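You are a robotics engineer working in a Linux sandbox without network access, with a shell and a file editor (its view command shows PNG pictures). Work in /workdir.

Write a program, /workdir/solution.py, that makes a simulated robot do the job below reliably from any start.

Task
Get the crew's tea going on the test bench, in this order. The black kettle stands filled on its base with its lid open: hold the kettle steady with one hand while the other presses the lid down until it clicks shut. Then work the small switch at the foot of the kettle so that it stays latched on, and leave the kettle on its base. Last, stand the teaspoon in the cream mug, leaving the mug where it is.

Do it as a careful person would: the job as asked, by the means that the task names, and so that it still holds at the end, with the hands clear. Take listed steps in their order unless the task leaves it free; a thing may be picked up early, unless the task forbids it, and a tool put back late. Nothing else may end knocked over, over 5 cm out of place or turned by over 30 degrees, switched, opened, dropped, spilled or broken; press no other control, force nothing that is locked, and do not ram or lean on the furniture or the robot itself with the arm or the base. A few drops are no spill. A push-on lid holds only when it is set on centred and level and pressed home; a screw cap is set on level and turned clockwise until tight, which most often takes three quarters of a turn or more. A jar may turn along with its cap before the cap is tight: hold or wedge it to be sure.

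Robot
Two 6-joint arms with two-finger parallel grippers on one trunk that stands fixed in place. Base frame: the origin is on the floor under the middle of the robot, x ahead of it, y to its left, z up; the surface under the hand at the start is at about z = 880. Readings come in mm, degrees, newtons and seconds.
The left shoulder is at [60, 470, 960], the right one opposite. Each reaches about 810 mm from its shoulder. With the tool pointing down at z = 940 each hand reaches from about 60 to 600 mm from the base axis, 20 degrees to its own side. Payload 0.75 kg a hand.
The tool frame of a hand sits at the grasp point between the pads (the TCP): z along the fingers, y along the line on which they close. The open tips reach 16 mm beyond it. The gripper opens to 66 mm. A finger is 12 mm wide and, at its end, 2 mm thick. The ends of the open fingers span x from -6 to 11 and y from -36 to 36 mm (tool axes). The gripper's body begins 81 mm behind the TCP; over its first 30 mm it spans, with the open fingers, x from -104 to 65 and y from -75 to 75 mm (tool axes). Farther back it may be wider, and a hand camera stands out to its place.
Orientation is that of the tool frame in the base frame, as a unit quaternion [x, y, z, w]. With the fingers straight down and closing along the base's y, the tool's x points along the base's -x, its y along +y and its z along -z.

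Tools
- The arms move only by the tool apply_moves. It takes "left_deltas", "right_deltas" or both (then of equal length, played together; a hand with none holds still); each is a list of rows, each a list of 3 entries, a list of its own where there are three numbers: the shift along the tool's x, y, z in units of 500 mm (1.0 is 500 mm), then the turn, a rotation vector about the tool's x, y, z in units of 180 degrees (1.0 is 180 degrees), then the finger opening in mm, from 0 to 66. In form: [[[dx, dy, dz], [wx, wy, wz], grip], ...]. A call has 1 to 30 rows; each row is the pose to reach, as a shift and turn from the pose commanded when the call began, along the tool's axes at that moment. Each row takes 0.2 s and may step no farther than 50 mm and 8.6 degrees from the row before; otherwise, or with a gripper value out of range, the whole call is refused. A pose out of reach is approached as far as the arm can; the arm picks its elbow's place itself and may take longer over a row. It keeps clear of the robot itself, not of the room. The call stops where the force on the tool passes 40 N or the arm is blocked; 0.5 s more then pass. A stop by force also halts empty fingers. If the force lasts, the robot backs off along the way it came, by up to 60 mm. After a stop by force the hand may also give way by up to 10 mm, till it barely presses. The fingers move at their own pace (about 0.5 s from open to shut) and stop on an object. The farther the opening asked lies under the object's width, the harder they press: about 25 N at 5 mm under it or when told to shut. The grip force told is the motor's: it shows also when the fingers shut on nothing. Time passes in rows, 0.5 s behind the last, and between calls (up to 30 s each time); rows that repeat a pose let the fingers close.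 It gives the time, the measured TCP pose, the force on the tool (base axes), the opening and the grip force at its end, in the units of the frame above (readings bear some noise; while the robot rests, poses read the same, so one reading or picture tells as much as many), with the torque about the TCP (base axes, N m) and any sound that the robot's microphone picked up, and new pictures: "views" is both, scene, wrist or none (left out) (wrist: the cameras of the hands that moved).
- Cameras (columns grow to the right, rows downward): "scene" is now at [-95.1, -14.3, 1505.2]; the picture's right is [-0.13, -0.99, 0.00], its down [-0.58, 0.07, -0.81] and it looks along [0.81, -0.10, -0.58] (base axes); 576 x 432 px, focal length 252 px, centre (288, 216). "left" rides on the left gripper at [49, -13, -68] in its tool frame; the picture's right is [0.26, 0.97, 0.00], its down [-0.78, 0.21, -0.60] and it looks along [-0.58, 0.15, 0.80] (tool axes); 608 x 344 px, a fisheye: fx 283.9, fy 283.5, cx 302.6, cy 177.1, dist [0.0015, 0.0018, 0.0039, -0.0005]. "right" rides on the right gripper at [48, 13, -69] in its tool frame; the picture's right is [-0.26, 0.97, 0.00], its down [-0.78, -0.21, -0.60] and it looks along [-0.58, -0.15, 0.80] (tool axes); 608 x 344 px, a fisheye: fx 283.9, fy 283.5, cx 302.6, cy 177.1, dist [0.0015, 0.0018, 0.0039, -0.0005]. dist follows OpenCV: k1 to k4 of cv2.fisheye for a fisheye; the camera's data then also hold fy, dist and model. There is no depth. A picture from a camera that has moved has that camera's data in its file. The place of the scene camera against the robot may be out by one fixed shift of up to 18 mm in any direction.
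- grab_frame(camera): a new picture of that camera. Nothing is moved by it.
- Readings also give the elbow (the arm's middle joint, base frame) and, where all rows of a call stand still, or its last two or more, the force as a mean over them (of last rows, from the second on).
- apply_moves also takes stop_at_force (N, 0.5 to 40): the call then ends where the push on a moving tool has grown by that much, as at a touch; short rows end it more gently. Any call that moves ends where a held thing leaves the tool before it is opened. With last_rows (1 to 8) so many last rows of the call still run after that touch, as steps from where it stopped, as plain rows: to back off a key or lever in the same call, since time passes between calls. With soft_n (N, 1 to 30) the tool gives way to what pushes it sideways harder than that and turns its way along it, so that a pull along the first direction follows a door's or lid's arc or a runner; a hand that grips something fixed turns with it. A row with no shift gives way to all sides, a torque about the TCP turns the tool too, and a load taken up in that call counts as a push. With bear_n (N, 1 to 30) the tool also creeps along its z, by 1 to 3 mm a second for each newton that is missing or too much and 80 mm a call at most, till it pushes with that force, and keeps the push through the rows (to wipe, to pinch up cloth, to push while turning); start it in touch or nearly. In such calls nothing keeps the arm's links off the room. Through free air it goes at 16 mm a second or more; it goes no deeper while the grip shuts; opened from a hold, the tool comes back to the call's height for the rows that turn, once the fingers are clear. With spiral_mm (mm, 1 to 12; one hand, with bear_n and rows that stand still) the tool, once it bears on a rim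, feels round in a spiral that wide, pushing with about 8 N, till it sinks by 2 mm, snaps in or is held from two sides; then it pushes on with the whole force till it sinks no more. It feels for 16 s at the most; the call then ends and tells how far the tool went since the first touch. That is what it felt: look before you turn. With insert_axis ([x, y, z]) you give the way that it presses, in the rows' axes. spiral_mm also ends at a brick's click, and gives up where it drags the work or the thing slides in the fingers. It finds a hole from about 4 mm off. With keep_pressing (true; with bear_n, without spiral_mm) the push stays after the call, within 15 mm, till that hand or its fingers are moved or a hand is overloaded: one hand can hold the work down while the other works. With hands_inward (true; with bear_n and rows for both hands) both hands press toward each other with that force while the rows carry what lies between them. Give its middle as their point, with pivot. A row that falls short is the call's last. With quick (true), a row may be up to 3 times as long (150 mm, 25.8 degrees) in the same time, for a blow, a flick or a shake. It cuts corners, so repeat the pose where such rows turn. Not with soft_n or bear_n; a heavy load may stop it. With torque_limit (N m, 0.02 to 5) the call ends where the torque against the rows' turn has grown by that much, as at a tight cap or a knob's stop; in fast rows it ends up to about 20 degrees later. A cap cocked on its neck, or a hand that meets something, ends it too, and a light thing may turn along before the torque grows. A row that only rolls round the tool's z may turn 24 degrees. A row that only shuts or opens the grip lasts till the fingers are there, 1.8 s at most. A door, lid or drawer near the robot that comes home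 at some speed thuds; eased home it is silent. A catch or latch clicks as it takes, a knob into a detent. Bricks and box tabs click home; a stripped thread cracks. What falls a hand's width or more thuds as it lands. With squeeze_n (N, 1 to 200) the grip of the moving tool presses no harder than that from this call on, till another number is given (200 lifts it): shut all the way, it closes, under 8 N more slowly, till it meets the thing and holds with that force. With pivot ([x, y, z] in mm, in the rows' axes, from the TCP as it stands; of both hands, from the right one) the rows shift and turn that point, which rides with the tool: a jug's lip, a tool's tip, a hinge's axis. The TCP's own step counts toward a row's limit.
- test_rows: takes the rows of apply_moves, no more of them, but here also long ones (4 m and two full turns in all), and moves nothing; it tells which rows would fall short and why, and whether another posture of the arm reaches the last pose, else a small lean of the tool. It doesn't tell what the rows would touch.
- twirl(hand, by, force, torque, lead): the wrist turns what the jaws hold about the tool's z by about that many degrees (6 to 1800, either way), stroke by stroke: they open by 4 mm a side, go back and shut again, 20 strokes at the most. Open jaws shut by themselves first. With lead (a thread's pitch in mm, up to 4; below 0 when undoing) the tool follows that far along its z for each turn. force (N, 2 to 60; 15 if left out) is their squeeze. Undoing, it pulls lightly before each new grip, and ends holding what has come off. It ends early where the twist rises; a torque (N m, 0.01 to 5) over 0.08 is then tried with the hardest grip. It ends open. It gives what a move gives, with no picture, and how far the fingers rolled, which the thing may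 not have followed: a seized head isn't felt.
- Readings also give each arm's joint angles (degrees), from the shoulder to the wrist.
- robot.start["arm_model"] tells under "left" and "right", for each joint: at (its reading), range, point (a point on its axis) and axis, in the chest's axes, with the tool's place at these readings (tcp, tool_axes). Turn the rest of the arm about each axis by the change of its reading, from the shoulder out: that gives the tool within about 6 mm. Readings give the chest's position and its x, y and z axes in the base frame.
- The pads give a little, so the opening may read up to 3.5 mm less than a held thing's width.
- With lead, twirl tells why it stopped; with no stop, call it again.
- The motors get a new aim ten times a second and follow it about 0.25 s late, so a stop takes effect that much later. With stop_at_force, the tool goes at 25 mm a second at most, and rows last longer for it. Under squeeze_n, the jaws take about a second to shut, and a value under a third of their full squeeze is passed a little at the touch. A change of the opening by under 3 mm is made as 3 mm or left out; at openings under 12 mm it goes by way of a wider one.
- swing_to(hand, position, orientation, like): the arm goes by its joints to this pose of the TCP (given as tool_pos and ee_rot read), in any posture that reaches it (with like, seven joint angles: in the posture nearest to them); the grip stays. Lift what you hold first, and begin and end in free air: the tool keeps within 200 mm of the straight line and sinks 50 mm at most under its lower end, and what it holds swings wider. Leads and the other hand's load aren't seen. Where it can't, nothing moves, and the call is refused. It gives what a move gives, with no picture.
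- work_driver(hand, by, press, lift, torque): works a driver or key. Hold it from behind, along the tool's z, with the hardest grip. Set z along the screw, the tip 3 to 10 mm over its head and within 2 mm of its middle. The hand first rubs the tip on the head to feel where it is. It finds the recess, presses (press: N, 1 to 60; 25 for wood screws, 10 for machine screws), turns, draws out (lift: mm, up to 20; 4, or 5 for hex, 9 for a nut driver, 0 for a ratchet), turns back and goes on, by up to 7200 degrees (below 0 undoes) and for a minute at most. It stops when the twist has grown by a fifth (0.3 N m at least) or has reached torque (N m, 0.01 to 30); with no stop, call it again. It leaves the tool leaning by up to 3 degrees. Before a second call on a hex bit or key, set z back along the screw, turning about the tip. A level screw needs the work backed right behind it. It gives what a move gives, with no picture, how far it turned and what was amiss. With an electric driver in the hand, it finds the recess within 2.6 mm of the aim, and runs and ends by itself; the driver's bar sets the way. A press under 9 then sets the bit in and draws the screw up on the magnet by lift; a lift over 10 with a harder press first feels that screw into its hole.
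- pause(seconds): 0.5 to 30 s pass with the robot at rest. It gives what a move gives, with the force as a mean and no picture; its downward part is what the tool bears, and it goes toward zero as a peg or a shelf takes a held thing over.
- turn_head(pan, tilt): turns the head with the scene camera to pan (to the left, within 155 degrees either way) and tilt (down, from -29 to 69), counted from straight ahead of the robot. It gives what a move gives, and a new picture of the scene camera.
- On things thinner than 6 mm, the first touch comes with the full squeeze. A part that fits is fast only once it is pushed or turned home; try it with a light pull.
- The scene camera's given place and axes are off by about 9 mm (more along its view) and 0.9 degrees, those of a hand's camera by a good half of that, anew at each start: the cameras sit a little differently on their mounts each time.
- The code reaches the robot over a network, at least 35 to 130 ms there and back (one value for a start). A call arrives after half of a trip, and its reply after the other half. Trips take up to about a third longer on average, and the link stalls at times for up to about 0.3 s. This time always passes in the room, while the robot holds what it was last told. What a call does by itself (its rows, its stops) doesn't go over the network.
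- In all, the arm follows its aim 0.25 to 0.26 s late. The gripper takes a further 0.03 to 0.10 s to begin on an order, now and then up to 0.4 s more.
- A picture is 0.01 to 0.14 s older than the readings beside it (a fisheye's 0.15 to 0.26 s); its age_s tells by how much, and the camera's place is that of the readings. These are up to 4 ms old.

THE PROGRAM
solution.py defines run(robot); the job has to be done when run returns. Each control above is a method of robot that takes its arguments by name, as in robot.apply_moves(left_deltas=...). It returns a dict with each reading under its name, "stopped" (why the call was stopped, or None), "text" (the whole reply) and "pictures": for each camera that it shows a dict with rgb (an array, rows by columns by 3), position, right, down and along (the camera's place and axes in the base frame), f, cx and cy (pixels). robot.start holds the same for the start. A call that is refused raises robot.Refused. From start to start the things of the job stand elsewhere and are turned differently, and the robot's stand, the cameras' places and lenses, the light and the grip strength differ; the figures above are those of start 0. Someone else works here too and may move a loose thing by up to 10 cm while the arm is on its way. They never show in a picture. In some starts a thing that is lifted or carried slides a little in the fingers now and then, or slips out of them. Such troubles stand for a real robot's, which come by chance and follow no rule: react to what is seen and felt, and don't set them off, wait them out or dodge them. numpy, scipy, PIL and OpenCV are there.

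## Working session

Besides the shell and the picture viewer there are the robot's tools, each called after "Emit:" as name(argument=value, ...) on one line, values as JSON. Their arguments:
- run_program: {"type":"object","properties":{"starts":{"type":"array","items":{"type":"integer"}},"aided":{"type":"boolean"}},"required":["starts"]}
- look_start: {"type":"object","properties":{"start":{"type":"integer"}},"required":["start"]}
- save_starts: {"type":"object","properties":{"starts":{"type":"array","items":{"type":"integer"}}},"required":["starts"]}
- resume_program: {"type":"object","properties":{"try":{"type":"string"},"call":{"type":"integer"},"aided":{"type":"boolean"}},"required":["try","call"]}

Start 0 reads:
clock: 0.0
left_tool_pos: [299.9, 469.8, 1158.2]
left_ee_rot: [-0.001, 1.0, 0.001, -0.003]
left_contact_force: [0.2, 0.3, 0.2]
left_ft_torque: [-0.02, -0.04, 0.01]
left_grip_width: 66.0
left_gripper_force: 0.0
left_joint angles: [0.1, -19.3, 0.0, 90.9, -0.1, 108.9, 0.1]
left_elbow: [16.9, 470.0, 1263.1]
right_tool_pos: [300.6, -469.2, 1158.7]
right_ee_rot: [0.001, 1.0, 0.001, -0.002]
right_contact_force: [0.0, 0.2, 0.1]
right_ft_torque: [-0.01, 0.02, 0.0]
right_grip_width: 66.0
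right_gripper_force: 0.0
right_joint angles: [0.0, -19.3, 0.0, 90.7, 0.2, 108.8, 0.2]
right_elbow: [17.0, -470.1, 1263.2]
chest position: [0.0, -0.1, 960.2]
chest axes: [[1.0, 0.0, 0.0], [0.0, 1.0, 0.0], [0.0, 0.0, 1.0]]
head pan, tilt: [-7.3, 35.5]
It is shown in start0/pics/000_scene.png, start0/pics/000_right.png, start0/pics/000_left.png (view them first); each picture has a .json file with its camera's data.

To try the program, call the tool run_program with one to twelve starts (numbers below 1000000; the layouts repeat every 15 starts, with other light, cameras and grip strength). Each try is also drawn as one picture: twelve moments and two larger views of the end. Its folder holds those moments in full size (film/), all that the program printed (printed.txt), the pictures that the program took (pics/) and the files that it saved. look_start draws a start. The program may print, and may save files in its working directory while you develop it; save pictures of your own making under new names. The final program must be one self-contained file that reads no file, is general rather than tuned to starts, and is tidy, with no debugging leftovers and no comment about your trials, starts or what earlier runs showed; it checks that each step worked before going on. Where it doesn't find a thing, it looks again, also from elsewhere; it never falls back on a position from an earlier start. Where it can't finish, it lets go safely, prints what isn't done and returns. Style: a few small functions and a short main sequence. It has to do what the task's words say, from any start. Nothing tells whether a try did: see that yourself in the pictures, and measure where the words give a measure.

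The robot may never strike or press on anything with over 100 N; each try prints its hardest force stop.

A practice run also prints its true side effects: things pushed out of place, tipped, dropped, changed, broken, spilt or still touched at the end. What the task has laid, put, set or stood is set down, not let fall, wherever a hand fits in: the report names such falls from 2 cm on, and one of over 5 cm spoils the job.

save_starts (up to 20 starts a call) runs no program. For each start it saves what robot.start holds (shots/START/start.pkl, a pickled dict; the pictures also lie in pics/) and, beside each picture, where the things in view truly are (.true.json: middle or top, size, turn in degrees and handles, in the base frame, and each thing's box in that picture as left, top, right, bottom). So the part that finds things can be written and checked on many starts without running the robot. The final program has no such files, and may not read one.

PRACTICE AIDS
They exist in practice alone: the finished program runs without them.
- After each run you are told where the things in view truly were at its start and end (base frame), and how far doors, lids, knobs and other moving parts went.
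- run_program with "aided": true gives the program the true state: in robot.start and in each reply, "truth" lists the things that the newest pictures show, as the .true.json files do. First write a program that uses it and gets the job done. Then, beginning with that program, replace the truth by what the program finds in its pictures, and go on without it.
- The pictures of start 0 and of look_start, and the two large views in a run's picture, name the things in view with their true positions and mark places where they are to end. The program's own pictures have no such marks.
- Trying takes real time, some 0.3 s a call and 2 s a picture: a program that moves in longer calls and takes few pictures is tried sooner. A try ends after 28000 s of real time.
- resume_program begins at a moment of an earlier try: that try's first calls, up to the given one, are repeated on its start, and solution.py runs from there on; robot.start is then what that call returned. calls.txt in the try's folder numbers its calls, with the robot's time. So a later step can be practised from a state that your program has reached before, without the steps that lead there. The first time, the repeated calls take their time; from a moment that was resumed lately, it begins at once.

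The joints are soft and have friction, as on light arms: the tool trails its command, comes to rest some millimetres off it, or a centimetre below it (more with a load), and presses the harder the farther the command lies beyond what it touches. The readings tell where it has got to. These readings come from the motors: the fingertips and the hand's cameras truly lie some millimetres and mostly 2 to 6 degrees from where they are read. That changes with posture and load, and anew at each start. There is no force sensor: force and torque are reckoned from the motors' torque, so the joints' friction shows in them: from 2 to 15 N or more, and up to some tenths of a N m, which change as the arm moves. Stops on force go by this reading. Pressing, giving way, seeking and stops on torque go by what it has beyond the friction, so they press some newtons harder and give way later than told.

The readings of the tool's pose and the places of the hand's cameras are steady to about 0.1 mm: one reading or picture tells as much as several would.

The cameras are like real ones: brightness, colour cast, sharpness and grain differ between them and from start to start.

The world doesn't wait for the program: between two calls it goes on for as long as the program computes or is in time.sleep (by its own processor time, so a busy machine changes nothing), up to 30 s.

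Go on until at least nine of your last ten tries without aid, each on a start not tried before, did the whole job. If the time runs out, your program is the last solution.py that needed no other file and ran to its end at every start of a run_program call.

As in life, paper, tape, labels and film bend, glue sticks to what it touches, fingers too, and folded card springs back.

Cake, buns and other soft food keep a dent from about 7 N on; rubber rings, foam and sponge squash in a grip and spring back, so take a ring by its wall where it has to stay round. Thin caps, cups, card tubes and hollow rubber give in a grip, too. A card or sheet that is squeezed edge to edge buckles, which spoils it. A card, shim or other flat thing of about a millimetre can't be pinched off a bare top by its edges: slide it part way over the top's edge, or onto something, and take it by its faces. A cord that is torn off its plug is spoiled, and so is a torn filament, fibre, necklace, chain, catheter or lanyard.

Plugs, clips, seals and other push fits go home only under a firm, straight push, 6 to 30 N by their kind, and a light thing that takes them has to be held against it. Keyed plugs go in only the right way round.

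```bash
cd /workdir; ls -laR . | head -50; cat start0/pics/*.json; nproc; python3 -V; python3 -c "import cv2, scipy, numpy; print(cv2.__version__, scipy.__version__, numpy.__version__)"; pip list 2>/dev/null
```

```text
.:
total 16
drwxr-xr-x  4 agent agent 4096 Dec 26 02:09 .
drwxr-xr-x 22 root  root  4096 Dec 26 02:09 ..
drwxr-xr-x  2 agent agent 4096 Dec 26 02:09 pics
drwxr-xr-x  3 agent agent 4096 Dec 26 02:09 start0

./pics:
total 8
drwxr-xr-x 2 agent agent 4096 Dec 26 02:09 .
drwxr-xr-x 4 agent agent 4096 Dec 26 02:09 ..

./start0:
total 12
drwxr-xr-x 3 agent agent 4096 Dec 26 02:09 .
drwxr-xr-x 4 agent agent 4096 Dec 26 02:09 ..
drwxr-xr-x 2 agent agent 4096 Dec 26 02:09 pics

./start0/pics:
total 948
drwxr-xr-x 2 agent agent   4096 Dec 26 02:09 .
drwxr-xr-x 3 agent agent   4096 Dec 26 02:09 ..
-rw-r--r-- 1 agent agent    270 Jan  1  1970 000_left.json
-rw-r--r-- 1 agent agent 283274 Jan  1  1970 000_left.png
-rw-r--r-- 1 agent agent    272 Jan  1  1970 000_right.json
-rw-r--r-- 1 agent agent 292866 Jan  1  1970 000_right.png
-rw-r--r-- 1 agent agent    194 Jan  1  1970 000_scene.json
-rw-r--r-- 1 agent agent 366409 Jan  1  1970 000_scene.png
{"position": [252.0, 456.9, 1226.3], "right": [-0.2581, 0.9661, 0.0034], "down": [0.7793, 0.206, 0.5918], "along": [0.571, 0.1553, -0.8061], "f": 283.9, "cx": 302.6, "cy": 177.1, "fy": 283.5, "dist": [0.0015, 0.0018, 0.0039, -0.0005], "model": "fisheye", "age_s": 0.209}{"position": [252.5, -457.2, 1227.8], "right": [0.2579, 0.9661, 0.0023], "down": [0.7779, -0.209, 0.5926], "along": [0.573, -0.1511, -0.8055], "f": 283.9, "cx": 302.6, "cy": 177.1, "fy": 283.5, "dist": [0.0015, 0.0018, 0.0039, -0.0005], "model": "fisheye", "age_s": 0.218}{"position": [-95.1, -14.3, 1505.2], "right": [-0.127, -0.9919, 0.0], "down": [-0.5763, 0.0738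, -0.8139], "along": [0.8073, -0.1034, -0.581], "f": 251.6, "cx": 288.0, "cy": 216.0, "age_s": 0.05}2
Python 3.13.15
4.12.0 1.16.1 2.3.5
```

View /workdir/start0/pics/000_scene.png

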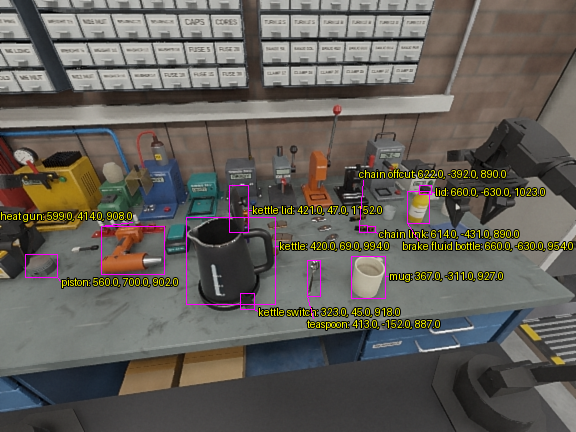

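View /workdir/start0/pics/000_right.png

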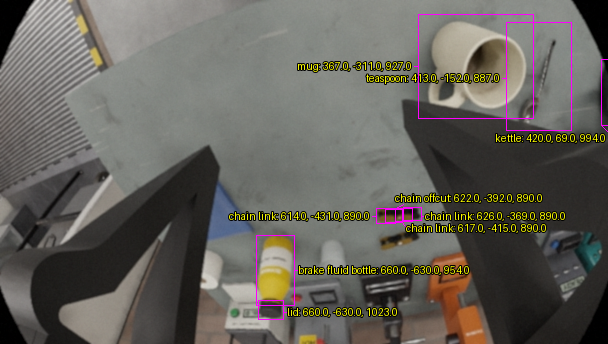

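View /workdir/start0/pics/000_left.png

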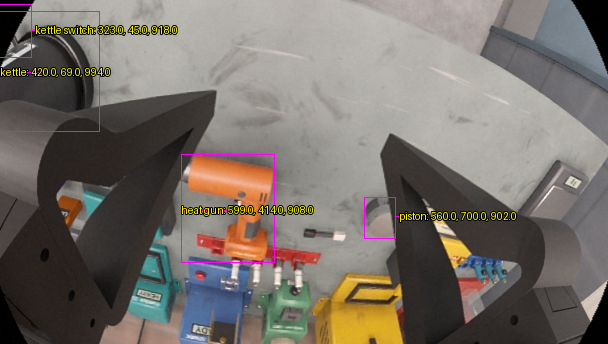

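Emit:
save_starts(starts=[0,1,2,3,4,5,6,7,8,9,10,11,12,13,14])

```text
shots/0: start.pkl, pics/000_scene.true.json, pics/000_right.true.json, pics/000_left.true.json
shots/1: start.pkl, pics/000_scene.true.json, pics/000_right.true.json, pics/000_left.true.json
shots/2: start.pkl, pics/000_scene.true.json, pics/000_right.true.json, pics/000_left.true.json
shots/3: start.pkl, pics/000_scene.true.json, pics/000_right.true.json, pics/000_left.true.json
shots/4: start.pkl, pics/000_scene.true.json, pics/000_right.true.json, pics/000_left.true.json
shots/5: start.pkl, pics/000_scene.true.json, pics/000_right.true.json, pics/000_left.true.json
shots/6: start.pkl, pics/000_scene.true.json, pics/000_right.true.json, pics/000_left.true.json
shots/7: start.pkl, pics/000_scene.true.json, pics/000_right.true.json, pics/000_left.true.json
shots/8: start.pkl, pics/000_scene.true.json, pics/000_right.true.json, pics/000_left.true.json
shots/9: start.pkl, pics/000_scene.true.json, pics/000_right.true.json, pics/000_left.true.json
shots/10: start.pkl, pics/000_scene.true.json, pics/000_right.true.json, pics/000_left.true.json
shots/11: start.pkl, pics/000_scene.true.json, pics/000_right.true.json, pics/000_left.true.json
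shots/12: start.pkl, pics/000_scene.true.json, pics/000_right.true.json, pics/000_left.true.json
shots/13: start.pkl, pics/000_scene.true.json, pics/000_right.true.json, pics/000_left.true.json
shots/14: start.pkl, pics/000_scene.true.json, pics/000_right.true.json, pics/000_left.true.json
```

```bash
cd /workdir; ls shots/0 shots/0/pics; cat shots/0/pics/000_scene.true.json; python3 -c "
import pickle
d=pickle.load(open('shots/0/start.pkl','rb'))
for k,v in d.items():
    if k=='pictures':
        for c,p in v.items(): print(c,{a:(b if a!='rgb' else b.shape) for a,b in p.items()})
    else: print(k,repr(v))
"
```

```text
shots/0:
pics
start.pkl

shots/0/pics:
000_left.json
000_left.png
000_left.true.json
000_right.json
000_right.png
000_right.true.json
000_scene.json
000_scene.png
000_scene.true.json
{"time_s": 0.0, "things": [{"name": "kettle", "centre": [420.0, 69.0, 994.0], "size": [219.0, 156.0, 196.0], "yaw": -90.0, "tilt": 0, "foot_top_z": [896.0, 1092.0], "handles": [[420.0, -25.0, 1009.0]], "box": [186, 217, 275, 304]}, {"name": "kettle lid", "centre": [421.0, 47.0, 1152.0], "handles": [[420.0, 26.0, 1172.0]], "moves": "turns", "axis": [1.0, 0.0, 0.0], "pivot": [420.0, 38.0, 1095.0], "now": 81.7, "shut_open": [0.0, 82.0], "box": [229, 185, 248, 232]}, {"name": "kettle switch", "centre": [323.0, 45.0, 918.0], "handles": [[319.0, 42.0, 922.0]], "moves": "turns", "axis": [0.5, -0.87, 0.0], "pivot": [357.0, 64.0, 918.0], "now": 0.0, "shut_open": [0.0, 14.0], "box": [240, 293, 254, 309]}, {"name": "teaspoon", "centre": [413.0, -152.0, 887.0], "size": [140.0, 29.0, 14.0], "yaw": -23.0, "tilt": 0, "foot_top_z": [880.0, 894.0], "handles": [[395.0, -145.0, 887.0]], "box": [307, 260, 320, 296]}, {"name": "mug", "centre": [367.0, -311.0, 927.0], "size": [116.0, 78.0, 95.0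], "yaw": -53.0, "tilt": 0, "foot_top_z": [880.0, 975.0], "handles": [[399.0, -354.0, 935.0]], "box": [351, 256, 385, 298]}, {"name": "heat gun", "centre": [599.0, 414.0, 908.0], "size": [188.0, 190.0, 56.0], "yaw": -90.0, "tilt": 0, "foot_top_z": [879.0, 936.0], "handles": [[619.0, 468.0, 908.0]], "box": [101, 226, 164, 274]}, {"name": "lid", "centre": [660.0, -630.0, 1023.0], "size": [38.0, 38.0, 16.0], "yaw": -90.0, "tilt": 0, "foot_top_z": [1015.0, 1031.0], "box": [419, 185, 431, 194]}, {"name": "chain link", "centre": [614.0, -431.0, 890.0], "moves": "turns", "axis": [0.0, 0.0, 1.0], "pivot": [617.0, -416.0, 890.0], "now": 0.0, "shut_open": [-50.0, 50.0], "box": [367, 226, 375, 232]}, {"name": "chain link", "centre": [617.0, -415.0, 890.0], "moves": "turns", "axis": [0.0, 0.0, 1.0], "pivot": [620.0, -400.0, 890.0], "now": -0.0, "shut_open": [-50.0, 50.0]}, {"name": "chain offcut", "centre": [622.0, -392.0, 890.0], "size": [30.0, 15.0, 20.0], "yaw": -101.0, "tilt": 0, "foot_top_z": [880.0, 900.0], "handles": [[622.0, -392.0, 890.0]], "box": [359, 225, 367, 232]}, {"name": "piston", "centre": [560.0, 700.0, 902.0], "size": [66.0, 66.0, 44.0], "yaw": -90.0, "tilt": 0, "foot_top_z": [880.0, 924.0], "box": [25, 254, 57, 277]}, {"name": "chain link", "centre": [626.0, -369.0, 890.0], "moves": "turns", "axis": [0.0, 0.0, 1.0], "pivot": [623.0, -384.0, 890.0], "now": -0.0, "shut_open": [-50.0, 50.0]}, {"name": "brake fluid bottle", "centre": [660.0, -630.0, 954.0], "size": [56.0, 56.0, 148.0], "yaw": -90.0, "tilt": 0, "foot_top_z": [880.0, 1028.0], "box": [407, 191, 429, 223]}]}stopped None
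text 'clock: 0.0\nleft_tool_pos: [299.9, 469.8, 1158.2]\nleft_ee_rot: [-0.001, 1.0, 0.001, -0.003]\nleft_contact_force: [0.2, 0.3, 0.2]\nleft_ft_torque: [-0.02, -0.04, 0.01]\nleft_grip_width: 66.0\nleft_gripper_force: 0.0\nleft_joint angles: [0.1, -19.3, 0.0, 90.9, -0.1, 108.9, 0.1]\nleft_elbow: [16.9, 470.0, 1263.1]\nright_tool_pos: [300.6, -469.2, 1158.7]\nright_ee_rot: [0.001, 1.0, 0.001, -0.002]\nright_contact_force: [0.0, 0.2, 0.1]\nright_ft_torque: [-0.01, 0.02, 0.0]\nright_grip_width: 66.0\nright_gripper_force: 0.0\nright_joint angles: [0.0, -19.3, 0.0, 90.7, 0.2, 108.8, 0.2]\nright_elbow: [17.0, -470.1, 1263.2]\nchest position: [0.0, -0.1, 960.2]\nchest axes: [[1.0, 0.0, 0.0], [0.0, 1.0, 0.0], [0.0, 0.0, 1.0]]\nhead pan, tilt: [-7.3, 35.5]'
clock 0.0
left_tool_pos [299.9, 469.8, 1158.2]
left_ee_rot [-0.001, 1.0, 0.001, -0.003]
left_contact_force [0.2, 0.3, 0.2]
left_ft_torque [-0.02, -0.04, 0.01]
left_grip_width 66.0
left_gripper_force 0.0
left_joint angles [0.1, -19.3, 0.0, 90.9, -0.1, 108.9, 0.1]
left_elbow [16.9, 470.0, 1263.1]
right_tool_pos [300.6, -469.2, 1158.7]
right_ee_rot [0.001, 1.0, 0.001, -0.002]
right_contact_force [0.0, 0.2, 0.1]
right_ft_torque [-0.01, 0.02, 0.0]
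right_grip_width 66.0
right_gripper_force 0.0
right_joint angles [0.0, -19.3, 0.0, 90.7, 0.2, 108.8, 0.2]
right_elbow [17.0, -470.1, 1263.2]
chest position [0.0, -0.1, 960.2]
chest axes [[1.0, 0.0, 0.0], [0.0, 1.0, 0.0], [0.0, 0.0, 1.0]]
head pan, tilt [-7.3, 35.5]
scene {'position': array([ -95.1,  -14.3, 1505.2]), 'right': array([-0.127 , -0.9919,  0.    ]), 'down': array([-0.5763,  0.0738, -0.8139]), 'along': array([ 0.8073, -0.1034, -0.581 ]), 'f': 251.6, 'cx': 288.0, 'cy': 216.0, 'age_s': 0.05, 'rgb': (432, 576, 3)}
right {'position': array([ 252.5, -457.2, 1227.8]), 'right': array([0.2579, 0.9661, 0.0023]), 'down': array([ 0.7779, -0.209 ,  0.5926]), 'along': array([ 0.573 , -0.1511, -0.8055]), 'f': 283.9, 'cx': 302.6, 'cy': 177.1, 'fy': 283.5, 'dist': array([ 0.0015,  0.0018,  0.0039, -0.0005]), 'model': 'fisheye', 'age_s': 0.218, 'rgb': (344, 608, 3)}
left {'position': array([ 252. ,  456.9, 1226.3]), 'right': array([-0.2581,  0.9661,  0.0034]), 'down': array([0.7793, 0.206 , 0.5918]), 'along': array([ 0.571 ,  0.1553, -0.8061]), 'f': 283.9, 'cx': 302.6, 'cy': 177.1, 'fy': 283.5, 'dist': array([ 0.0015,  0.0018,  0.0039, -0.0005]), 'model': 'fisheye', 'age_s': 0.209, 'rgb': (344, 608, 3)}
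arm_model {'left': {'at': [0.09, -19.34, 0.0, 90.86, -0.06, 108.91, 0.11], 'range': [[-175.0, 175.0], [-104.0, 70.0], [0.0, 0.0], [2.0, 178.0], [-175.0, 175.0], [-105.0, 126.0], [-175.0, 175.0]], 'point': [[60.0, 470.0, -48.1], [60.0, 470.0, 0.0], [60.0, 470.0, 0.0], [16.8, 470.1, 302.8], [206.5, 469.8, 366.2], [301.4, 469.6, 397.9], [300.6, 469.7, 293.1]], 'axis': [[0.0, 0.0, -1.0], [0.0016, 1.0, 0.0], [0.0, 0.0, 0.0], [0.0016, 1.0, 0.0], [-0.9484, 0.0015, -0.317], [0.0012, 1.0, 0.001], [0.0076, -0.001, 1.0]], 'slides': [False, False, False, False, False, False, False], 'tcp': [299.9, 469.8, 198.1], 'tool_axes': [[-1.0, -0.0015, 0.0068], [-0.0015, 1.0, 0.001], [-0.0068, 0.001, -1.0]]}, 'right': {'at': [0.01, -19.29, 0.0, 90.71, 0.15, 108.85, 0.16], 'range': [[-175.0, 175.0], [-104.0, 70.0], [0.0, 0.0], [2.0, 178.0], [-175.0, 175.0], [-105.0, 126.0], [-175.0, 175.0]], 'point': [[60.0, -470.0, -48.1], [60.0, -470.0, 0.0], [60.0, -470.0, 0.0], [17.1, -470.0, 302.8], [206.6, -470.0, 366.6], [301.4, -470.0, 398.4], [300.9, -469.7, 293.7]], 'axis': [[0.0, 0.0, 1.0], [-0.0002, 1.0, 0.0], [0.0, 0.0, 0.0], [-0.0002, 1.0, 0.0], [0.9479, 0.0002, 0.3187], [-0.001, 1.0, 0.0025], [-0.0046, 0.0025, -1.0]], 'slides': [False, False, False, False, False, False, False], 'tcp': [300.6, -469.4, 198.7], 'tool_axes': [[-1.0, 0.0025, 0.0038], [0.0025, 1.0, 0.0025], [-0.0038, 0.0025, -1.0]]}}
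```

```bash
cd /workdir; cat > summ.py <<'E'
import json,pickle,numpy as np,cv2
for s in range(15):
    t=json.load(open(f'shots/{s}/pics/000_scene.true.json'))['things']
    d=pickle.load(open(f'shots/{s}/start.pkl','rb'))
    print('==',s,d['head pan, tilt'],d['pictures']['scene']['position'],d['pictures']['scene']['f'],d['left_tool_pos'],d['right_tool_pos'],d['chest position'])
    for o in t:
        if o['name'] in('kettle','kettle lid','kettle switch','teaspoon','mug'):
            print('  ',{k:v for k,v in o.items() if k not in('box','moves','tilt')})
    print('   others',[(o['name'],o['centre']) for o in t if o['name'] not in('kettle','kettle lid','kettle switch','teaspoon','mug','chain link')])
ims=[pickle.load(open(f'shots/{s}/start.pkl','rb'))['pictures']['scene']['rgb'] for s in range(15)]
for k in range(3):
    r=ims[k*6:k*6+6]
    while len(r)<6: r.append(r[0]*0)
    cv2.imwrite(f'/tmp/m{k}.png',np.vstack([np.hstack(r[:3]),np.hstack(r[3:])])[:,:,::-1])
E
python3 summ.py
```

```text
== 0 [-7.3, 35.5] [ -95.1  -14.3 1505.2] 251.6 [299.9, 469.8, 1158.2] [300.6, -469.2, 1158.7] [0.0, -0.1, 960.2]
   {'name': 'kettle', 'centre': [420.0, 69.0, 994.0], 'size': [219.0, 156.0, 196.0], 'yaw': -90.0, 'foot_top_z': [896.0, 1092.0], 'handles': [[420.0, -25.0, 1009.0]]}
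   {'name': 'kettle lid', 'centre': [421.0, 47.0, 1152.0], 'handles': [[420.0, 26.0, 1172.0]], 'axis': [1.0, 0.0, 0.0], 'pivot': [420.0, 38.0, 1095.0], 'now': 81.7, 'shut_open': [0.0, 82.0]}
   {'name': 'kettle switch', 'centre': [323.0, 45.0, 918.0], 'handles': [[319.0, 42.0, 922.0]], 'axis': [0.5, -0.87, 0.0], 'pivot': [357.0, 64.0, 918.0], 'now': 0.0, 'shut_open': [0.0, 14.0]}
   {'name': 'teaspoon', 'centre': [413.0, -152.0, 887.0], 'size': [140.0, 29.0, 14.0], 'yaw': -23.0, 'foot_top_z': [880.0, 894.0], 'handles': [[395.0, -145.0, 887.0]]}
   {'name': 'mug', 'centre': [367.0, -311.0, 927.0], 'size': [116.0, 78.0, 95.0], 'yaw': -53.0, 'foot_top_z': [880.0, 975.0], 'handles': [[399.0, -354.0, 935.0]]}
   others [('heat gun', [599.0, 414.0, 908.0]), ('lid', [660.0, -630.0, 1023.0]), ('chain offcut', [622.0, -392.0, 890.0]), ('piston', [560.0, 700.0, 902.0]), ('brake fluid bottle', [660.0, -630.0, 954.0])]
== 1 [-10.8, 41.7] [-102.1  -20.1 1493.4] 253.4 [300.5, 470.7, 1158.3] [300.5, -470.3, 1158.6] [-0.1, -0.1, 959.9]
   {'name': 'kettle', 'centre': [420.0, 69.0, 994.0], 'size': [219.0, 156.0, 196.0], 'yaw': -90.0, 'foot_top_z': [896.0, 1092.0], 'handles': [[420.0, -25.0, 1009.0]]}
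   {'name': 'kettle lid', 'centre': [421.0, 47.0, 1152.0], 'handles': [[420.0, 26.0, 1172.0]], 'axis': [1.0, 0.0, 0.0], 'pivot': [420.0, 38.0, 1095.0], 'now': 81.7, 'shut_open': [0.0, 82.0]}
   {'name': 'kettle switch', 'centre': [323.0, 45.0, 918.0], 'handles': [[319.0, 42.0, 922.0]], 'axis': [0.5, -0.87, 0.0], 'pivot': [357.0, 64.0, 918.0], 'now': 0.0, 'shut_open': [0.0, 14.0]}
   {'name': 'teaspoon', 'centre': [293.0, -183.0, 887.0], 'size': [140.0, 29.0, 14.0], 'yaw': 59.0, 'foot_top_z': [880.0, 894.0], 'handles': [[283.0, -200.0, 887.0]]}
   {'name': 'mug', 'centre': [441.0, -138.0, 927.0], 'size': [116.0, 78.0, 95.0], 'yaw': -68.0, 'foot_top_z': [880.0, 975.0], 'handles': [[461.0, -187.0, 935.0]]}
   others [('heat gun', [599.0, 414.0, 908.0]), ('lid', [660.0, -630.0, 1023.0]), ('chain offcut', [622.0, -392.0, 890.0]), ('piston', [560.0, 700.0, 902.0]), ('brake fluid bottle', [660.0, -630.0, 954.0]), ('fairing fastener', [590.0, -264.0, 886.0])]
== 2 [3.2, 41.9] [-100.6    6.  1492.9] 291.9 [300.7, 469.9, 1158.3] [300.9, -469.8, 1158.6] [-0.1, 0.1, 959.9]
   {'name': 'kettle', 'centre': [470.0, 69.0, 994.0], 'size': [219.0, 156.0, 196.0], 'yaw': -90.0, 'foot_top_z': [896.0, 1092.0], 'handles': [[470.0, -25.0, 1009.0]]}
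   {'name': 'kettle lid', 'centre': [471.0, 47.0, 1152.0], 'handles': [[470.0, 26.0, 1172.0]], 'axis': [1.0, 0.0, 0.0], 'pivot': [470.0, 38.0, 1095.0], 'now': 81.7, 'shut_open': [0.0, 82.0]}
   {'name': 'kettle switch', 'centre': [373.0, 45.0, 918.0], 'handles': [[369.0, 42.0, 922.0]], 'axis': [0.5, -0.87, 0.0], 'pivot': [407.0, 64.0, 918.0], 'now': 0.0, 'shut_open': [0.0, 14.0]}
   {'name': 'teaspoon', 'centre': [356.0, -170.0, 887.0], 'size': [140.0, 29.0, 14.0], 'yaw': -34.0, 'foot_top_z': [880.0, 894.0], 'handles': [[340.0, -159.0, 887.0]]}
   {'name': 'mug', 'centre': [504.0, -247.0, 927.0], 'size': [116.0, 78.0, 95.0], 'yaw': 19.0, 'foot_top_z': [880.0, 975.0], 'handles': [[554.0, -229.0, 935.0]]}
   others [('heat gun', [649.0, 414.0, 908.0])]
== 3 [-18.6, 39.2] [-103.3  -34.9 1498. ] 271.3 [300.7, 469.8, 1158.3] [300.9, -470.3, 1158.2] [0.1, 0.0, 960.0]
   {'name': 'kettle', 'centre': [520.0, 19.0, 994.0], 'size': [219.0, 156.0, 196.0], 'yaw': -90.0, 'foot_top_z': [896.0, 1092.0], 'handles': [[520.0, -75.0, 1009.0]]}
   {'name': 'kettle lid', 'centre': [521.0, -3.0, 1152.0], 'handles': [[520.0, -24.0, 1172.0]], 'axis': [1.0, 0.0, 0.0], 'pivot': [520.0, -12.0, 1095.0], 'now': 81.7, 'shut_open': [0.0, 82.0]}
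   {'name': 'kettle switch', 'centre': [423.0, -5.0, 918.0], 'handles': [[419.0, -8.0, 922.0]], 'axis': [0.5, -0.87, 0.0], 'pivot': [457.0, 14.0, 918.0], 'now': 0.0, 'shut_open': [0.0, 14.0]}
   {'name': 'teaspoon', 'centre': [386.0, -207.0, 887.0], 'size': [140.0, 29.0, 14.0], 'yaw': -64.0, 'foot_top_z': [880.0, 894.0], 'handles': [[378.0, -190.0, 887.0]]}
   {'name': 'mug', 'centre': [547.0, -329.0, 927.0], 'size': [116.0, 78.0, 95.0], 'yaw': -82.0, 'foot_top_z': [880.0, 975.0], 'handles': [[555.0, -382.0, 935.0]]}
   others []
== 4 [-14.6, 51.7] [-115.6  -23.8 1475.7] 259.9 [300.5, 469.9, 1158.0] [300.4, -470.4, 1158.2] [0.0, 0.2, 960.2]
   {'name': 'kettle', 'centre': [370.0, 69.0, 994.0], 'size': [219.0, 156.0, 196.0], 'yaw': -90.0, 'foot_top_z': [896.0, 1092.0], 'handles': [[370.0, -25.0, 1009.0]]}
   {'name': 'kettle lid', 'centre': [371.0, 47.0, 1152.0], 'handles': [[370.0, 26.0, 1172.0]], 'axis': [1.0, 0.0, 0.0], 'pivot': [370.0, 38.0, 1095.0], 'now': 81.7, 'shut_open': [0.0, 82.0]}
   {'name': 'kettle switch', 'centre': [273.0, 45.0, 918.0], 'handles': [[269.0, 42.0, 922.0]], 'axis': [0.5, -0.87, 0.0], 'pivot': [307.0, 64.0, 918.0], 'now': 0.0, 'shut_open': [0.0, 14.0]}
   {'name': 'teaspoon', 'centre': [310.0, -215.0, 887.0], 'size': [140.0, 29.0, 14.0], 'yaw': -70.0, 'foot_top_z': [880.0, 894.0], 'handles': [[303.0, -197.0, 887.0]]}
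   {'name': 'mug', 'centre': [411.0, -138.0, 927.0], 'size': [116.0, 78.0, 95.0], 'yaw': -95.0, 'foot_top_z': [880.0, 975.0], 'handles': [[407.0, -191.0, 935.0]]}
   others [('heat gun trigger', [528.0, 444.0, 907.0]), ('heat gun', [549.0, 414.0, 908.0]), ('lid', [610.0, -630.0, 1023.0]), ('chain offcut', [572.0, -392.0, 890.0]), ('piston', [510.0, 700.0, 902.0]), ('brake fluid bottle', [610.0, -630.0, 954.0]), ('tool battery pack', [580.0, 290.0, 911.0]), ('fairing fastener', [540.0, -264.0, 886.0])]
== 5 [-8.9, 45.1] [-105.2  -15.9 1487.1] 248.4 [300.3, 469.9, 1158.1] [300.9, -469.4, 1158.6] [0.0, -0.0, 959.9]
   {'name': 'kettle', 'centre': [370.0, 69.0, 994.0], 'size': [219.0, 156.0, 196.0], 'yaw': -90.0, 'foot_top_z': [896.0, 1092.0], 'handles': [[370.0, -25.0, 1009.0]]}
   {'name': 'kettle lid', 'centre': [371.0, 47.0, 1152.0], 'handles': [[370.0, 26.0, 1172.0]], 'axis': [1.0, 0.0, 0.0], 'pivot': [370.0, 38.0, 1095.0], 'now': 81.7, 'shut_open': [0.0, 82.0]}
   {'name': 'kettle switch', 'centre': [273.0, 45.0, 918.0], 'handles': [[269.0, 42.0, 922.0]], 'axis': [0.5, -0.87, 0.0], 'pivot': [307.0, 64.0, 918.0], 'now': 0.0, 'shut_open': [0.0, 14.0]}
   {'name': 'teaspoon', 'centre': [245.0, -203.0, 887.0], 'size': [140.0, 29.0, 14.0], 'yaw': 112.0, 'foot_top_z': [880.0, 894.0], 'handles': [[252.0, -221.0, 887.0]]}
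   {'name': 'mug', 'centre': [427.0, -189.0, 927.0], 'size': [116.0, 78.0, 95.0], 'yaw': 110.0, 'foot_top_z': [880.0, 975.0], 'handles': [[408.0, -139.0, 935.0]]}
   others [('heat gun trigger', [528.0, 444.0, 907.0]), ('heat gun', [549.0, 414.0, 908.0]), ('lid', [610.0, -630.0, 1023.0]), ('chain offcut', [572.0, -392.0, 890.0]), ('piston', [510.0, 700.0, 902.0]), ('brake fluid bottle', [610.0, -630.0, 954.0]), ('tool battery pack', [580.0, 290.0, 911.0]), ('sleeved sensor adaptor', [595.0, 615.0, 886.0])]
== 6 [0.6, 41.0] [-9.9400e+01  1.1000e+00  1.4946e+03] 214.9 [300.7, 469.8, 1157.9] [300.7, -470.1, 1158.8] [-0.0, 0.0, 960.1]
   {'name': 'kettle', 'centre': [420.0, 119.0, 994.0], 'size': [219.0, 156.0, 196.0], 'yaw': -90.0, 'foot_top_z': [896.0, 1092.0], 'handles': [[420.0, 25.0, 1009.0]]}
   {'name': 'kettle lid', 'centre': [421.0, 97.0, 1152.0], 'handles': [[420.0, 76.0, 1172.0]], 'axis': [1.0, 0.0, 0.0], 'pivot': [420.0, 88.0, 1095.0], 'now': 81.7, 'shut_open': [0.0, 82.0]}
   {'name': 'kettle switch', 'centre': [323.0, 95.0, 918.0], 'handles': [[319.0, 92.0, 922.0]], 'axis': [0.5, -0.87, 0.0], 'pivot': [357.0, 114.0, 918.0], 'now': 0.0, 'shut_open': [0.0, 14.0]}
   {'name': 'teaspoon', 'centre': [273.0, -15.0, 887.0], 'size': [140.0, 29.0, 14.0], 'yaw': 89.0, 'foot_top_z': [880.0, 894.0], 'handles': [[273.0, -34.0, 887.0]]}
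   {'name': 'mug', 'centre': [413.0, -130.0, 927.0], 'size': [116.0, 78.0, 95.0], 'yaw': 90.0, 'foot_top_z': [880.0, 975.0], 'handles': [[413.0, -76.0, 935.0]]}
   others [('heat gun trigger', [578.0, 494.0, 907.0]), ('heat gun', [599.0, 464.0, 908.0]), ('lid', [660.0, -580.0, 1023.0]), ('workshop rag', [550.0, -690.0, 883.0]), ('brake fluid bottle', [660.0, -580.0, 954.0]), ('tool battery pack', [630.0, 340.0, 911.0]), ('kettle base', [420.0, 150.0, 891.0]), ('chain offcut', [622.0, -342.0, 890.0])]
== 7 [-1.9, 46.4] [-105.7   -3.3 1484.7] 269.3 [300.6, 470.4, 1158.0] [300.3, -470.2, 1158.1] [-0.1, -0.1, 960.1]
   {'name': 'kettle', 'centre': [370.0, 119.0, 994.0], 'size': [219.0, 156.0, 196.0], 'yaw': -90.0, 'foot_top_z': [896.0, 1092.0], 'handles': [[370.0, 25.0, 1009.0]]}
   {'name': 'kettle lid', 'centre': [371.0, 97.0, 1152.0], 'handles': [[370.0, 76.0, 1172.0]], 'axis': [1.0, 0.0, 0.0], 'pivot': [370.0, 88.0, 1095.0], 'now': 81.7, 'shut_open': [0.0, 82.0]}
   {'name': 'kettle switch', 'centre': [273.0, 95.0, 918.0], 'handles': [[269.0, 92.0, 922.0]], 'axis': [0.5, -0.87, 0.0], 'pivot': [307.0, 114.0, 918.0], 'now': 0.0, 'shut_open': [0.0, 14.0]}
   {'name': 'teaspoon', 'centre': [362.0, -87.0, 887.0], 'size': [140.0, 29.0, 14.0], 'yaw': -160.0, 'foot_top_z': [880.0, 894.0], 'handles': [[380.0, -80.0, 887.0]]}
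   {'name': 'mug', 'centre': [394.0, -253.0, 927.0], 'size': [116.0, 78.0, 95.0], 'yaw': -168.0, 'foot_top_z': [880.0, 975.0], 'handles': [[341.0, -264.0, 935.0]]}
   others [('heat gun trigger', [528.0, 494.0, 907.0]), ('heat gun', [549.0, 464.0, 908.0]), ('lid', [610.0, -580.0, 1023.0]), ('brake fluid bottle', [610.0, -580.0, 954.0]), ('tool battery pack', [580.0, 340.0, 911.0]), ('workshop rag', [500.0, -690.0, 883.0]), ('chain offcut', [572.0, -342.0, 890.0]), ('kettle base', [370.0, 150.0, 891.0])]
== 8 [-19.1, 42.6] [-107.   -34.6 1491.6] 256.3 [300.6, 469.5, 1157.8] [300.6, -469.6, 1158.5] [-0.1, 0.0, 960.1]
   {'name': 'kettle', 'centre': [420.0, 19.0, 994.0], 'size': [219.0, 156.0, 196.0], 'yaw': -90.0, 'foot_top_z': [896.0, 1092.0], 'handles': [[420.0, -75.0, 1009.0]]}
   {'name': 'kettle lid', 'centre': [421.0, -3.0, 1152.0], 'handles': [[420.0, -24.0, 1172.0]], 'axis': [1.0, 0.0, 0.0], 'pivot': [420.0, -12.0, 1095.0], 'now': 81.7, 'shut_open': [0.0, 82.0]}
   {'name': 'kettle switch', 'centre': [323.0, -5.0, 918.0], 'handles': [[319.0, -8.0, 922.0]], 'axis': [0.5, -0.87, 0.0], 'pivot': [357.0, 14.0, 918.0], 'now': 0.0, 'shut_open': [0.0, 14.0]}
   {'name': 'teaspoon', 'centre': [317.0, -212.0, 887.0], 'size': [140.0, 29.0, 14.0], 'yaw': -111.0, 'foot_top_z': [880.0, 894.0], 'handles': [[324.0, -194.0, 887.0]]}
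   {'name': 'mug', 'centre': [469.0, -226.0, 927.0], 'size': [116.0, 78.0, 95.0], 'yaw': -159.0, 'foot_top_z': [880.0, 975.0], 'handles': [[419.0, -245.0, 935.0]]}
   others [('heat gun', [599.0, 364.0, 908.0]), ('piston', [560.0, 650.0, 902.0]), ('chain offcut', [622.0, -442.0, 890.0]), ('fairing fastener', [590.0, -314.0, 886.0]), ('lid', [660.0, -680.0, 1023.0]), ('sleeved sensor adaptor', [645.0, 565.0, 886.0])]
== 9 [9.9, 48.4] [-109.7   17.  1481.2] 269.1 [300.3, 469.9, 1158.0] [301.0, -469.9, 1158.3] [0.0, 0.0, 960.0]
   {'name': 'kettle', 'centre': [370.0, 119.0, 994.0], 'size': [219.0, 156.0, 196.0], 'yaw': -90.0, 'foot_top_z': [896.0, 1092.0], 'handles': [[370.0, 25.0, 1009.0]]}
   {'name': 'kettle lid', 'centre': [371.0, 97.0, 1152.0], 'handles': [[370.0, 76.0, 1172.0]], 'axis': [1.0, 0.0, 0.0], 'pivot': [370.0, 88.0, 1095.0], 'now': 81.7, 'shut_open': [0.0, 82.0]}
   {'name': 'kettle switch', 'centre': [273.0, 95.0, 918.0], 'handles': [[269.0, 92.0, 922.0]], 'axis': [0.5, -0.87, 0.0], 'pivot': [307.0, 114.0, 918.0], 'now': 0.0, 'shut_open': [0.0, 14.0]}
   {'name': 'teaspoon', 'centre': [244.0, -134.0, 887.0], 'size': [140.0, 29.0, 14.0], 'yaw': 86.0, 'foot_top_z': [880.0, 894.0], 'handles': [[243.0, -153.0, 887.0]]}
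   {'name': 'mug', 'centre': [387.0, -189.0, 927.0], 'size': [116.0, 78.0, 95.0], 'yaw': -28.0, 'foot_top_z': [880.0, 975.0], 'handles': [[434.0, -214.0, 935.0]]}
   others [('heat gun trigger', [528.0, 494.0, 907.0]), ('heat gun', [549.0, 464.0, 908.0]), ('lid', [610.0, -580.0, 1023.0]), ('brake fluid bottle', [610.0, -580.0, 954.0]), ('tool battery pack', [580.0, 340.0, 911.0]), ('chain offcut', [572.0, -342.0, 890.0]), ('workshop rag', [500.0, -690.0, 883.0]), ('kettle base', [370.0, 150.0, 891.0])]
== 10 [-10.8, 48.1] [-109.4  -18.6 1481.8] 253.7 [300.2, 469.8, 1158.2] [300.9, -470.4, 1158.2] [-0.0, -0.1, 960.2]
   {'name': 'kettle', 'centre': [370.0, 69.0, 994.0], 'size': [219.0, 156.0, 196.0], 'yaw': -90.0, 'foot_top_z': [896.0, 1092.0], 'handles': [[370.0, -25.0, 1009.0]]}
   {'name': 'kettle lid', 'centre': [371.0, 47.0, 1152.0], 'handles': [[370.0, 26.0, 1172.0]], 'axis': [1.0, 0.0, 0.0], 'pivot': [370.0, 38.0, 1095.0], 'now': 81.7, 'shut_open': [0.0, 82.0]}
   {'name': 'kettle switch', 'centre': [273.0, 45.0, 918.0], 'handles': [[269.0, 42.0, 922.0]], 'axis': [0.5, -0.87, 0.0], 'pivot': [307.0, 64.0, 918.0], 'now': 0.0, 'shut_open': [0.0, 14.0]}
   {'name': 'teaspoon', 'centre': [309.0, -88.0, 887.0], 'size': [140.0, 29.0, 14.0], 'yaw': 1.0, 'foot_top_z': [880.0, 894.0], 'handles': [[290.0, -88.0, 887.0]]}
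   {'name': 'mug', 'centre': [391.0, -272.0, 927.0], 'size': [116.0, 78.0, 95.0], 'yaw': -77.0, 'foot_top_z': [880.0, 975.0], 'handles': [[403.0, -325.0, 935.0]]}
   others [('heat gun trigger', [528.0, 444.0, 907.0]), ('heat gun', [549.0, 414.0, 908.0]), ('lid', [610.0, -630.0, 1023.0]), ('chain offcut', [572.0, -392.0, 890.0]), ('piston', [510.0, 700.0, 902.0]), ('brake fluid bottle', [610.0, -630.0, 954.0]), ('fairing fastener', [540.0, -264.0, 886.0]), ('tool battery pack', [580.0, 290.0, 911.0])]
== 11 [-1.4, 37.0] [ -95.5   -2.7 1502.3] 230.2 [300.3, 469.6, 1158.1] [300.7, -470.3, 1158.3] [0.2, 0.0, 960.1]
   {'name': 'kettle', 'centre': [470.0, 69.0, 994.0], 'size': [219.0, 156.0, 196.0], 'yaw': -90.0, 'foot_top_z': [896.0, 1092.0], 'handles': [[470.0, -25.0, 1009.0]]}
   {'name': 'kettle lid', 'centre': [471.0, 47.0, 1152.0], 'handles': [[470.0, 26.0, 1172.0]], 'axis': [1.0, 0.0, 0.0], 'pivot': [470.0, 38.0, 1095.0], 'now': 81.7, 'shut_open': [0.0, 82.0]}
   {'name': 'kettle switch', 'centre': [373.0, 45.0, 918.0], 'handles': [[369.0, 42.0, 922.0]], 'axis': [0.5, -0.87, 0.0], 'pivot': [407.0, 64.0, 918.0], 'now': 0.0, 'shut_open': [0.0, 14.0]}
   {'name': 'teaspoon', 'centre': [360.0, -71.0, 887.0], 'size': [140.0, 29.0, 14.0], 'yaw': 2.0, 'foot_top_z': [880.0, 894.0], 'handles': [[341.0, -72.0, 887.0]]}
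   {'name': 'mug', 'centre': [500.0, -240.0, 927.0], 'size': [116.0, 78.0, 95.0], 'yaw': -44.0, 'foot_top_z': [880.0, 975.0], 'handles': [[539.0, -277.0, 935.0]]}
   others [('heat gun', [649.0, 414.0, 908.0])]
== 12 [-3.7, 37.3] [ -96.    -7.2 1501.8] 228.3 [300.7, 469.8, 1157.9] [300.7, -469.9, 1158.1] [0.0, -0.1, 960.1]
   {'name': 'kettle', 'centre': [370.0, 19.0, 994.0], 'size': [219.0, 156.0, 196.0], 'yaw': -90.0, 'foot_top_z': [896.0, 1092.0], 'handles': [[370.0, -75.0, 1009.0]]}
   {'name': 'kettle lid', 'centre': [371.0, -3.0, 1152.0], 'handles': [[370.0, -24.0, 1172.0]], 'axis': [1.0, 0.0, 0.0], 'pivot': [370.0, -12.0, 1095.0], 'now': 81.7, 'shut_open': [0.0, 82.0]}
   {'name': 'kettle switch', 'centre': [273.0, -5.0, 918.0], 'handles': [[269.0, -8.0, 922.0]], 'axis': [0.5, -0.87, 0.0], 'pivot': [307.0, 14.0, 918.0], 'now': 0.0, 'shut_open': [0.0, 14.0]}
   {'name': 'teaspoon', 'centre': [274.0, -247.0, 887.0], 'size': [140.0, 29.0, 14.0], 'yaw': -62.0, 'foot_top_z': [880.0, 894.0], 'handles': [[265.0, -230.0, 887.0]]}
   {'name': 'mug', 'centre': [481.0, -160.0, 927.0], 'size': [116.0, 78.0, 95.0], 'yaw': 179.0, 'foot_top_z': [880.0, 975.0], 'handles': [[428.0, -159.0, 935.0]]}
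   others [('heat gun trigger', [528.0, 394.0, 907.0]), ('heat gun', [549.0, 364.0, 908.0]), ('piston', [510.0, 650.0, 902.0]), ('chain offcut', [572.0, -442.0, 890.0]), ('lid', [610.0, -680.0, 1023.0]), ('fairing fastener', [540.0, -314.0, 886.0]), ('sleeved sensor adaptor', [595.0, 565.0, 886.0]), ('brake fluid bottle', [610.0, -680.0, 954.0])]
== 13 [-2.6, 39.6] [ -98.1   -4.9 1497.2] 297.6 [300.1, 470.2, 1158.0] [300.6, -469.5, 1158.3] [0.0, 0.1, 960.0]
   {'name': 'kettle', 'centre': [370.0, 69.0, 994.0], 'size': [219.0, 156.0, 196.0], 'yaw': -90.0, 'foot_top_z': [896.0, 1092.0], 'handles': [[370.0, -25.0, 1009.0]]}
   {'name': 'kettle lid', 'centre': [371.0, 47.0, 1152.0], 'handles': [[370.0, 26.0, 1172.0]], 'axis': [1.0, 0.0, 0.0], 'pivot': [370.0, 38.0, 1095.0], 'now': 81.7, 'shut_open': [0.0, 82.0]}
   {'name': 'kettle switch', 'centre': [273.0, 45.0, 918.0], 'handles': [[269.0, 42.0, 922.0]], 'axis': [0.5, -0.87, 0.0], 'pivot': [307.0, 64.0, 918.0], 'now': 0.0, 'shut_open': [0.0, 14.0]}
   {'name': 'teaspoon', 'centre': [284.0, -153.0, 887.0], 'size': [140.0, 29.0, 14.0], 'yaw': -73.0, 'foot_top_z': [880.0, 894.0], 'handles': [[278.0, -135.0, 887.0]]}
   {'name': 'mug', 'centre': [448.0, -145.0, 927.0], 'size': [116.0, 78.0, 95.0], 'yaw': -92.0, 'foot_top_z': [880.0, 975.0], 'handles': [[446.0, -198.0, 935.0]]}
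   others [('heat gun trigger', [528.0, 444.0, 907.0]), ('heat gun', [549.0, 414.0, 908.0]), ('lid', [610.0, -630.0, 1023.0]), ('chain offcut', [572.0, -392.0, 890.0]), ('piston', [510.0, 700.0, 902.0]), ('brake fluid bottle', [610.0, -630.0, 954.0]), ('tool battery pack', [580.0, 290.0, 911.0]), ('fairing fastener', [540.0, -264.0, 886.0])]
== 14 [-8.2, 39.9] [ -99.4  -15.6 1496.6] 216.7 [300.4, 469.9, 1157.9] [300.5, -470.2, 1158.3] [-0.1, -0.0, 960.1]
   {'name': 'kettle', 'centre': [370.0, 69.0, 994.0], 'size': [219.0, 156.0, 196.0], 'yaw': -90.0, 'foot_top_z': [896.0, 1092.0], 'handles': [[370.0, -25.0, 1009.0]]}
   {'name': 'kettle lid', 'centre': [371.0, 47.0, 1152.0], 'handles': [[370.0, 26.0, 1172.0]], 'axis': [1.0, 0.0, 0.0], 'pivot': [370.0, 38.0, 1095.0], 'now': 81.7, 'shut_open': [0.0, 82.0]}
   {'name': 'kettle switch', 'centre': [273.0, 45.0, 918.0], 'handles': [[269.0, 42.0, 922.0]], 'axis': [0.5, -0.87, 0.0], 'pivot': [307.0, 64.0, 918.0], 'now': 0.0, 'shut_open': [0.0, 14.0]}
   {'name': 'teaspoon', 'centre': [386.0, -124.0, 887.0], 'size': [140.0, 29.0, 14.0], 'yaw': 92.0, 'foot_top_z': [880.0, 894.0], 'handles': [[387.0, -143.0, 887.0]]}
   {'name': 'mug', 'centre': [365.0, -278.0, 927.0], 'size': [116.0, 78.0, 95.0], 'yaw': 69.0, 'foot_top_z': [880.0, 975.0], 'handles': [[384.0, -228.0, 935.0]]}
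   others [('heat gun trigger', [528.0, 444.0, 907.0]), ('heat gun', [549.0, 414.0, 908.0]), ('lid', [610.0, -630.0, 1023.0]), ('chain offcut', [572.0, -392.0, 890.0]), ('piston', [510.0, 700.0, 902.0]), ('brake fluid bottle', [610.0, -630.0, 954.0]), ('tool battery pack', [580.0, 290.0, 911.0]), ('fairing fastener', [540.0, -264.0, 886.0])]
```

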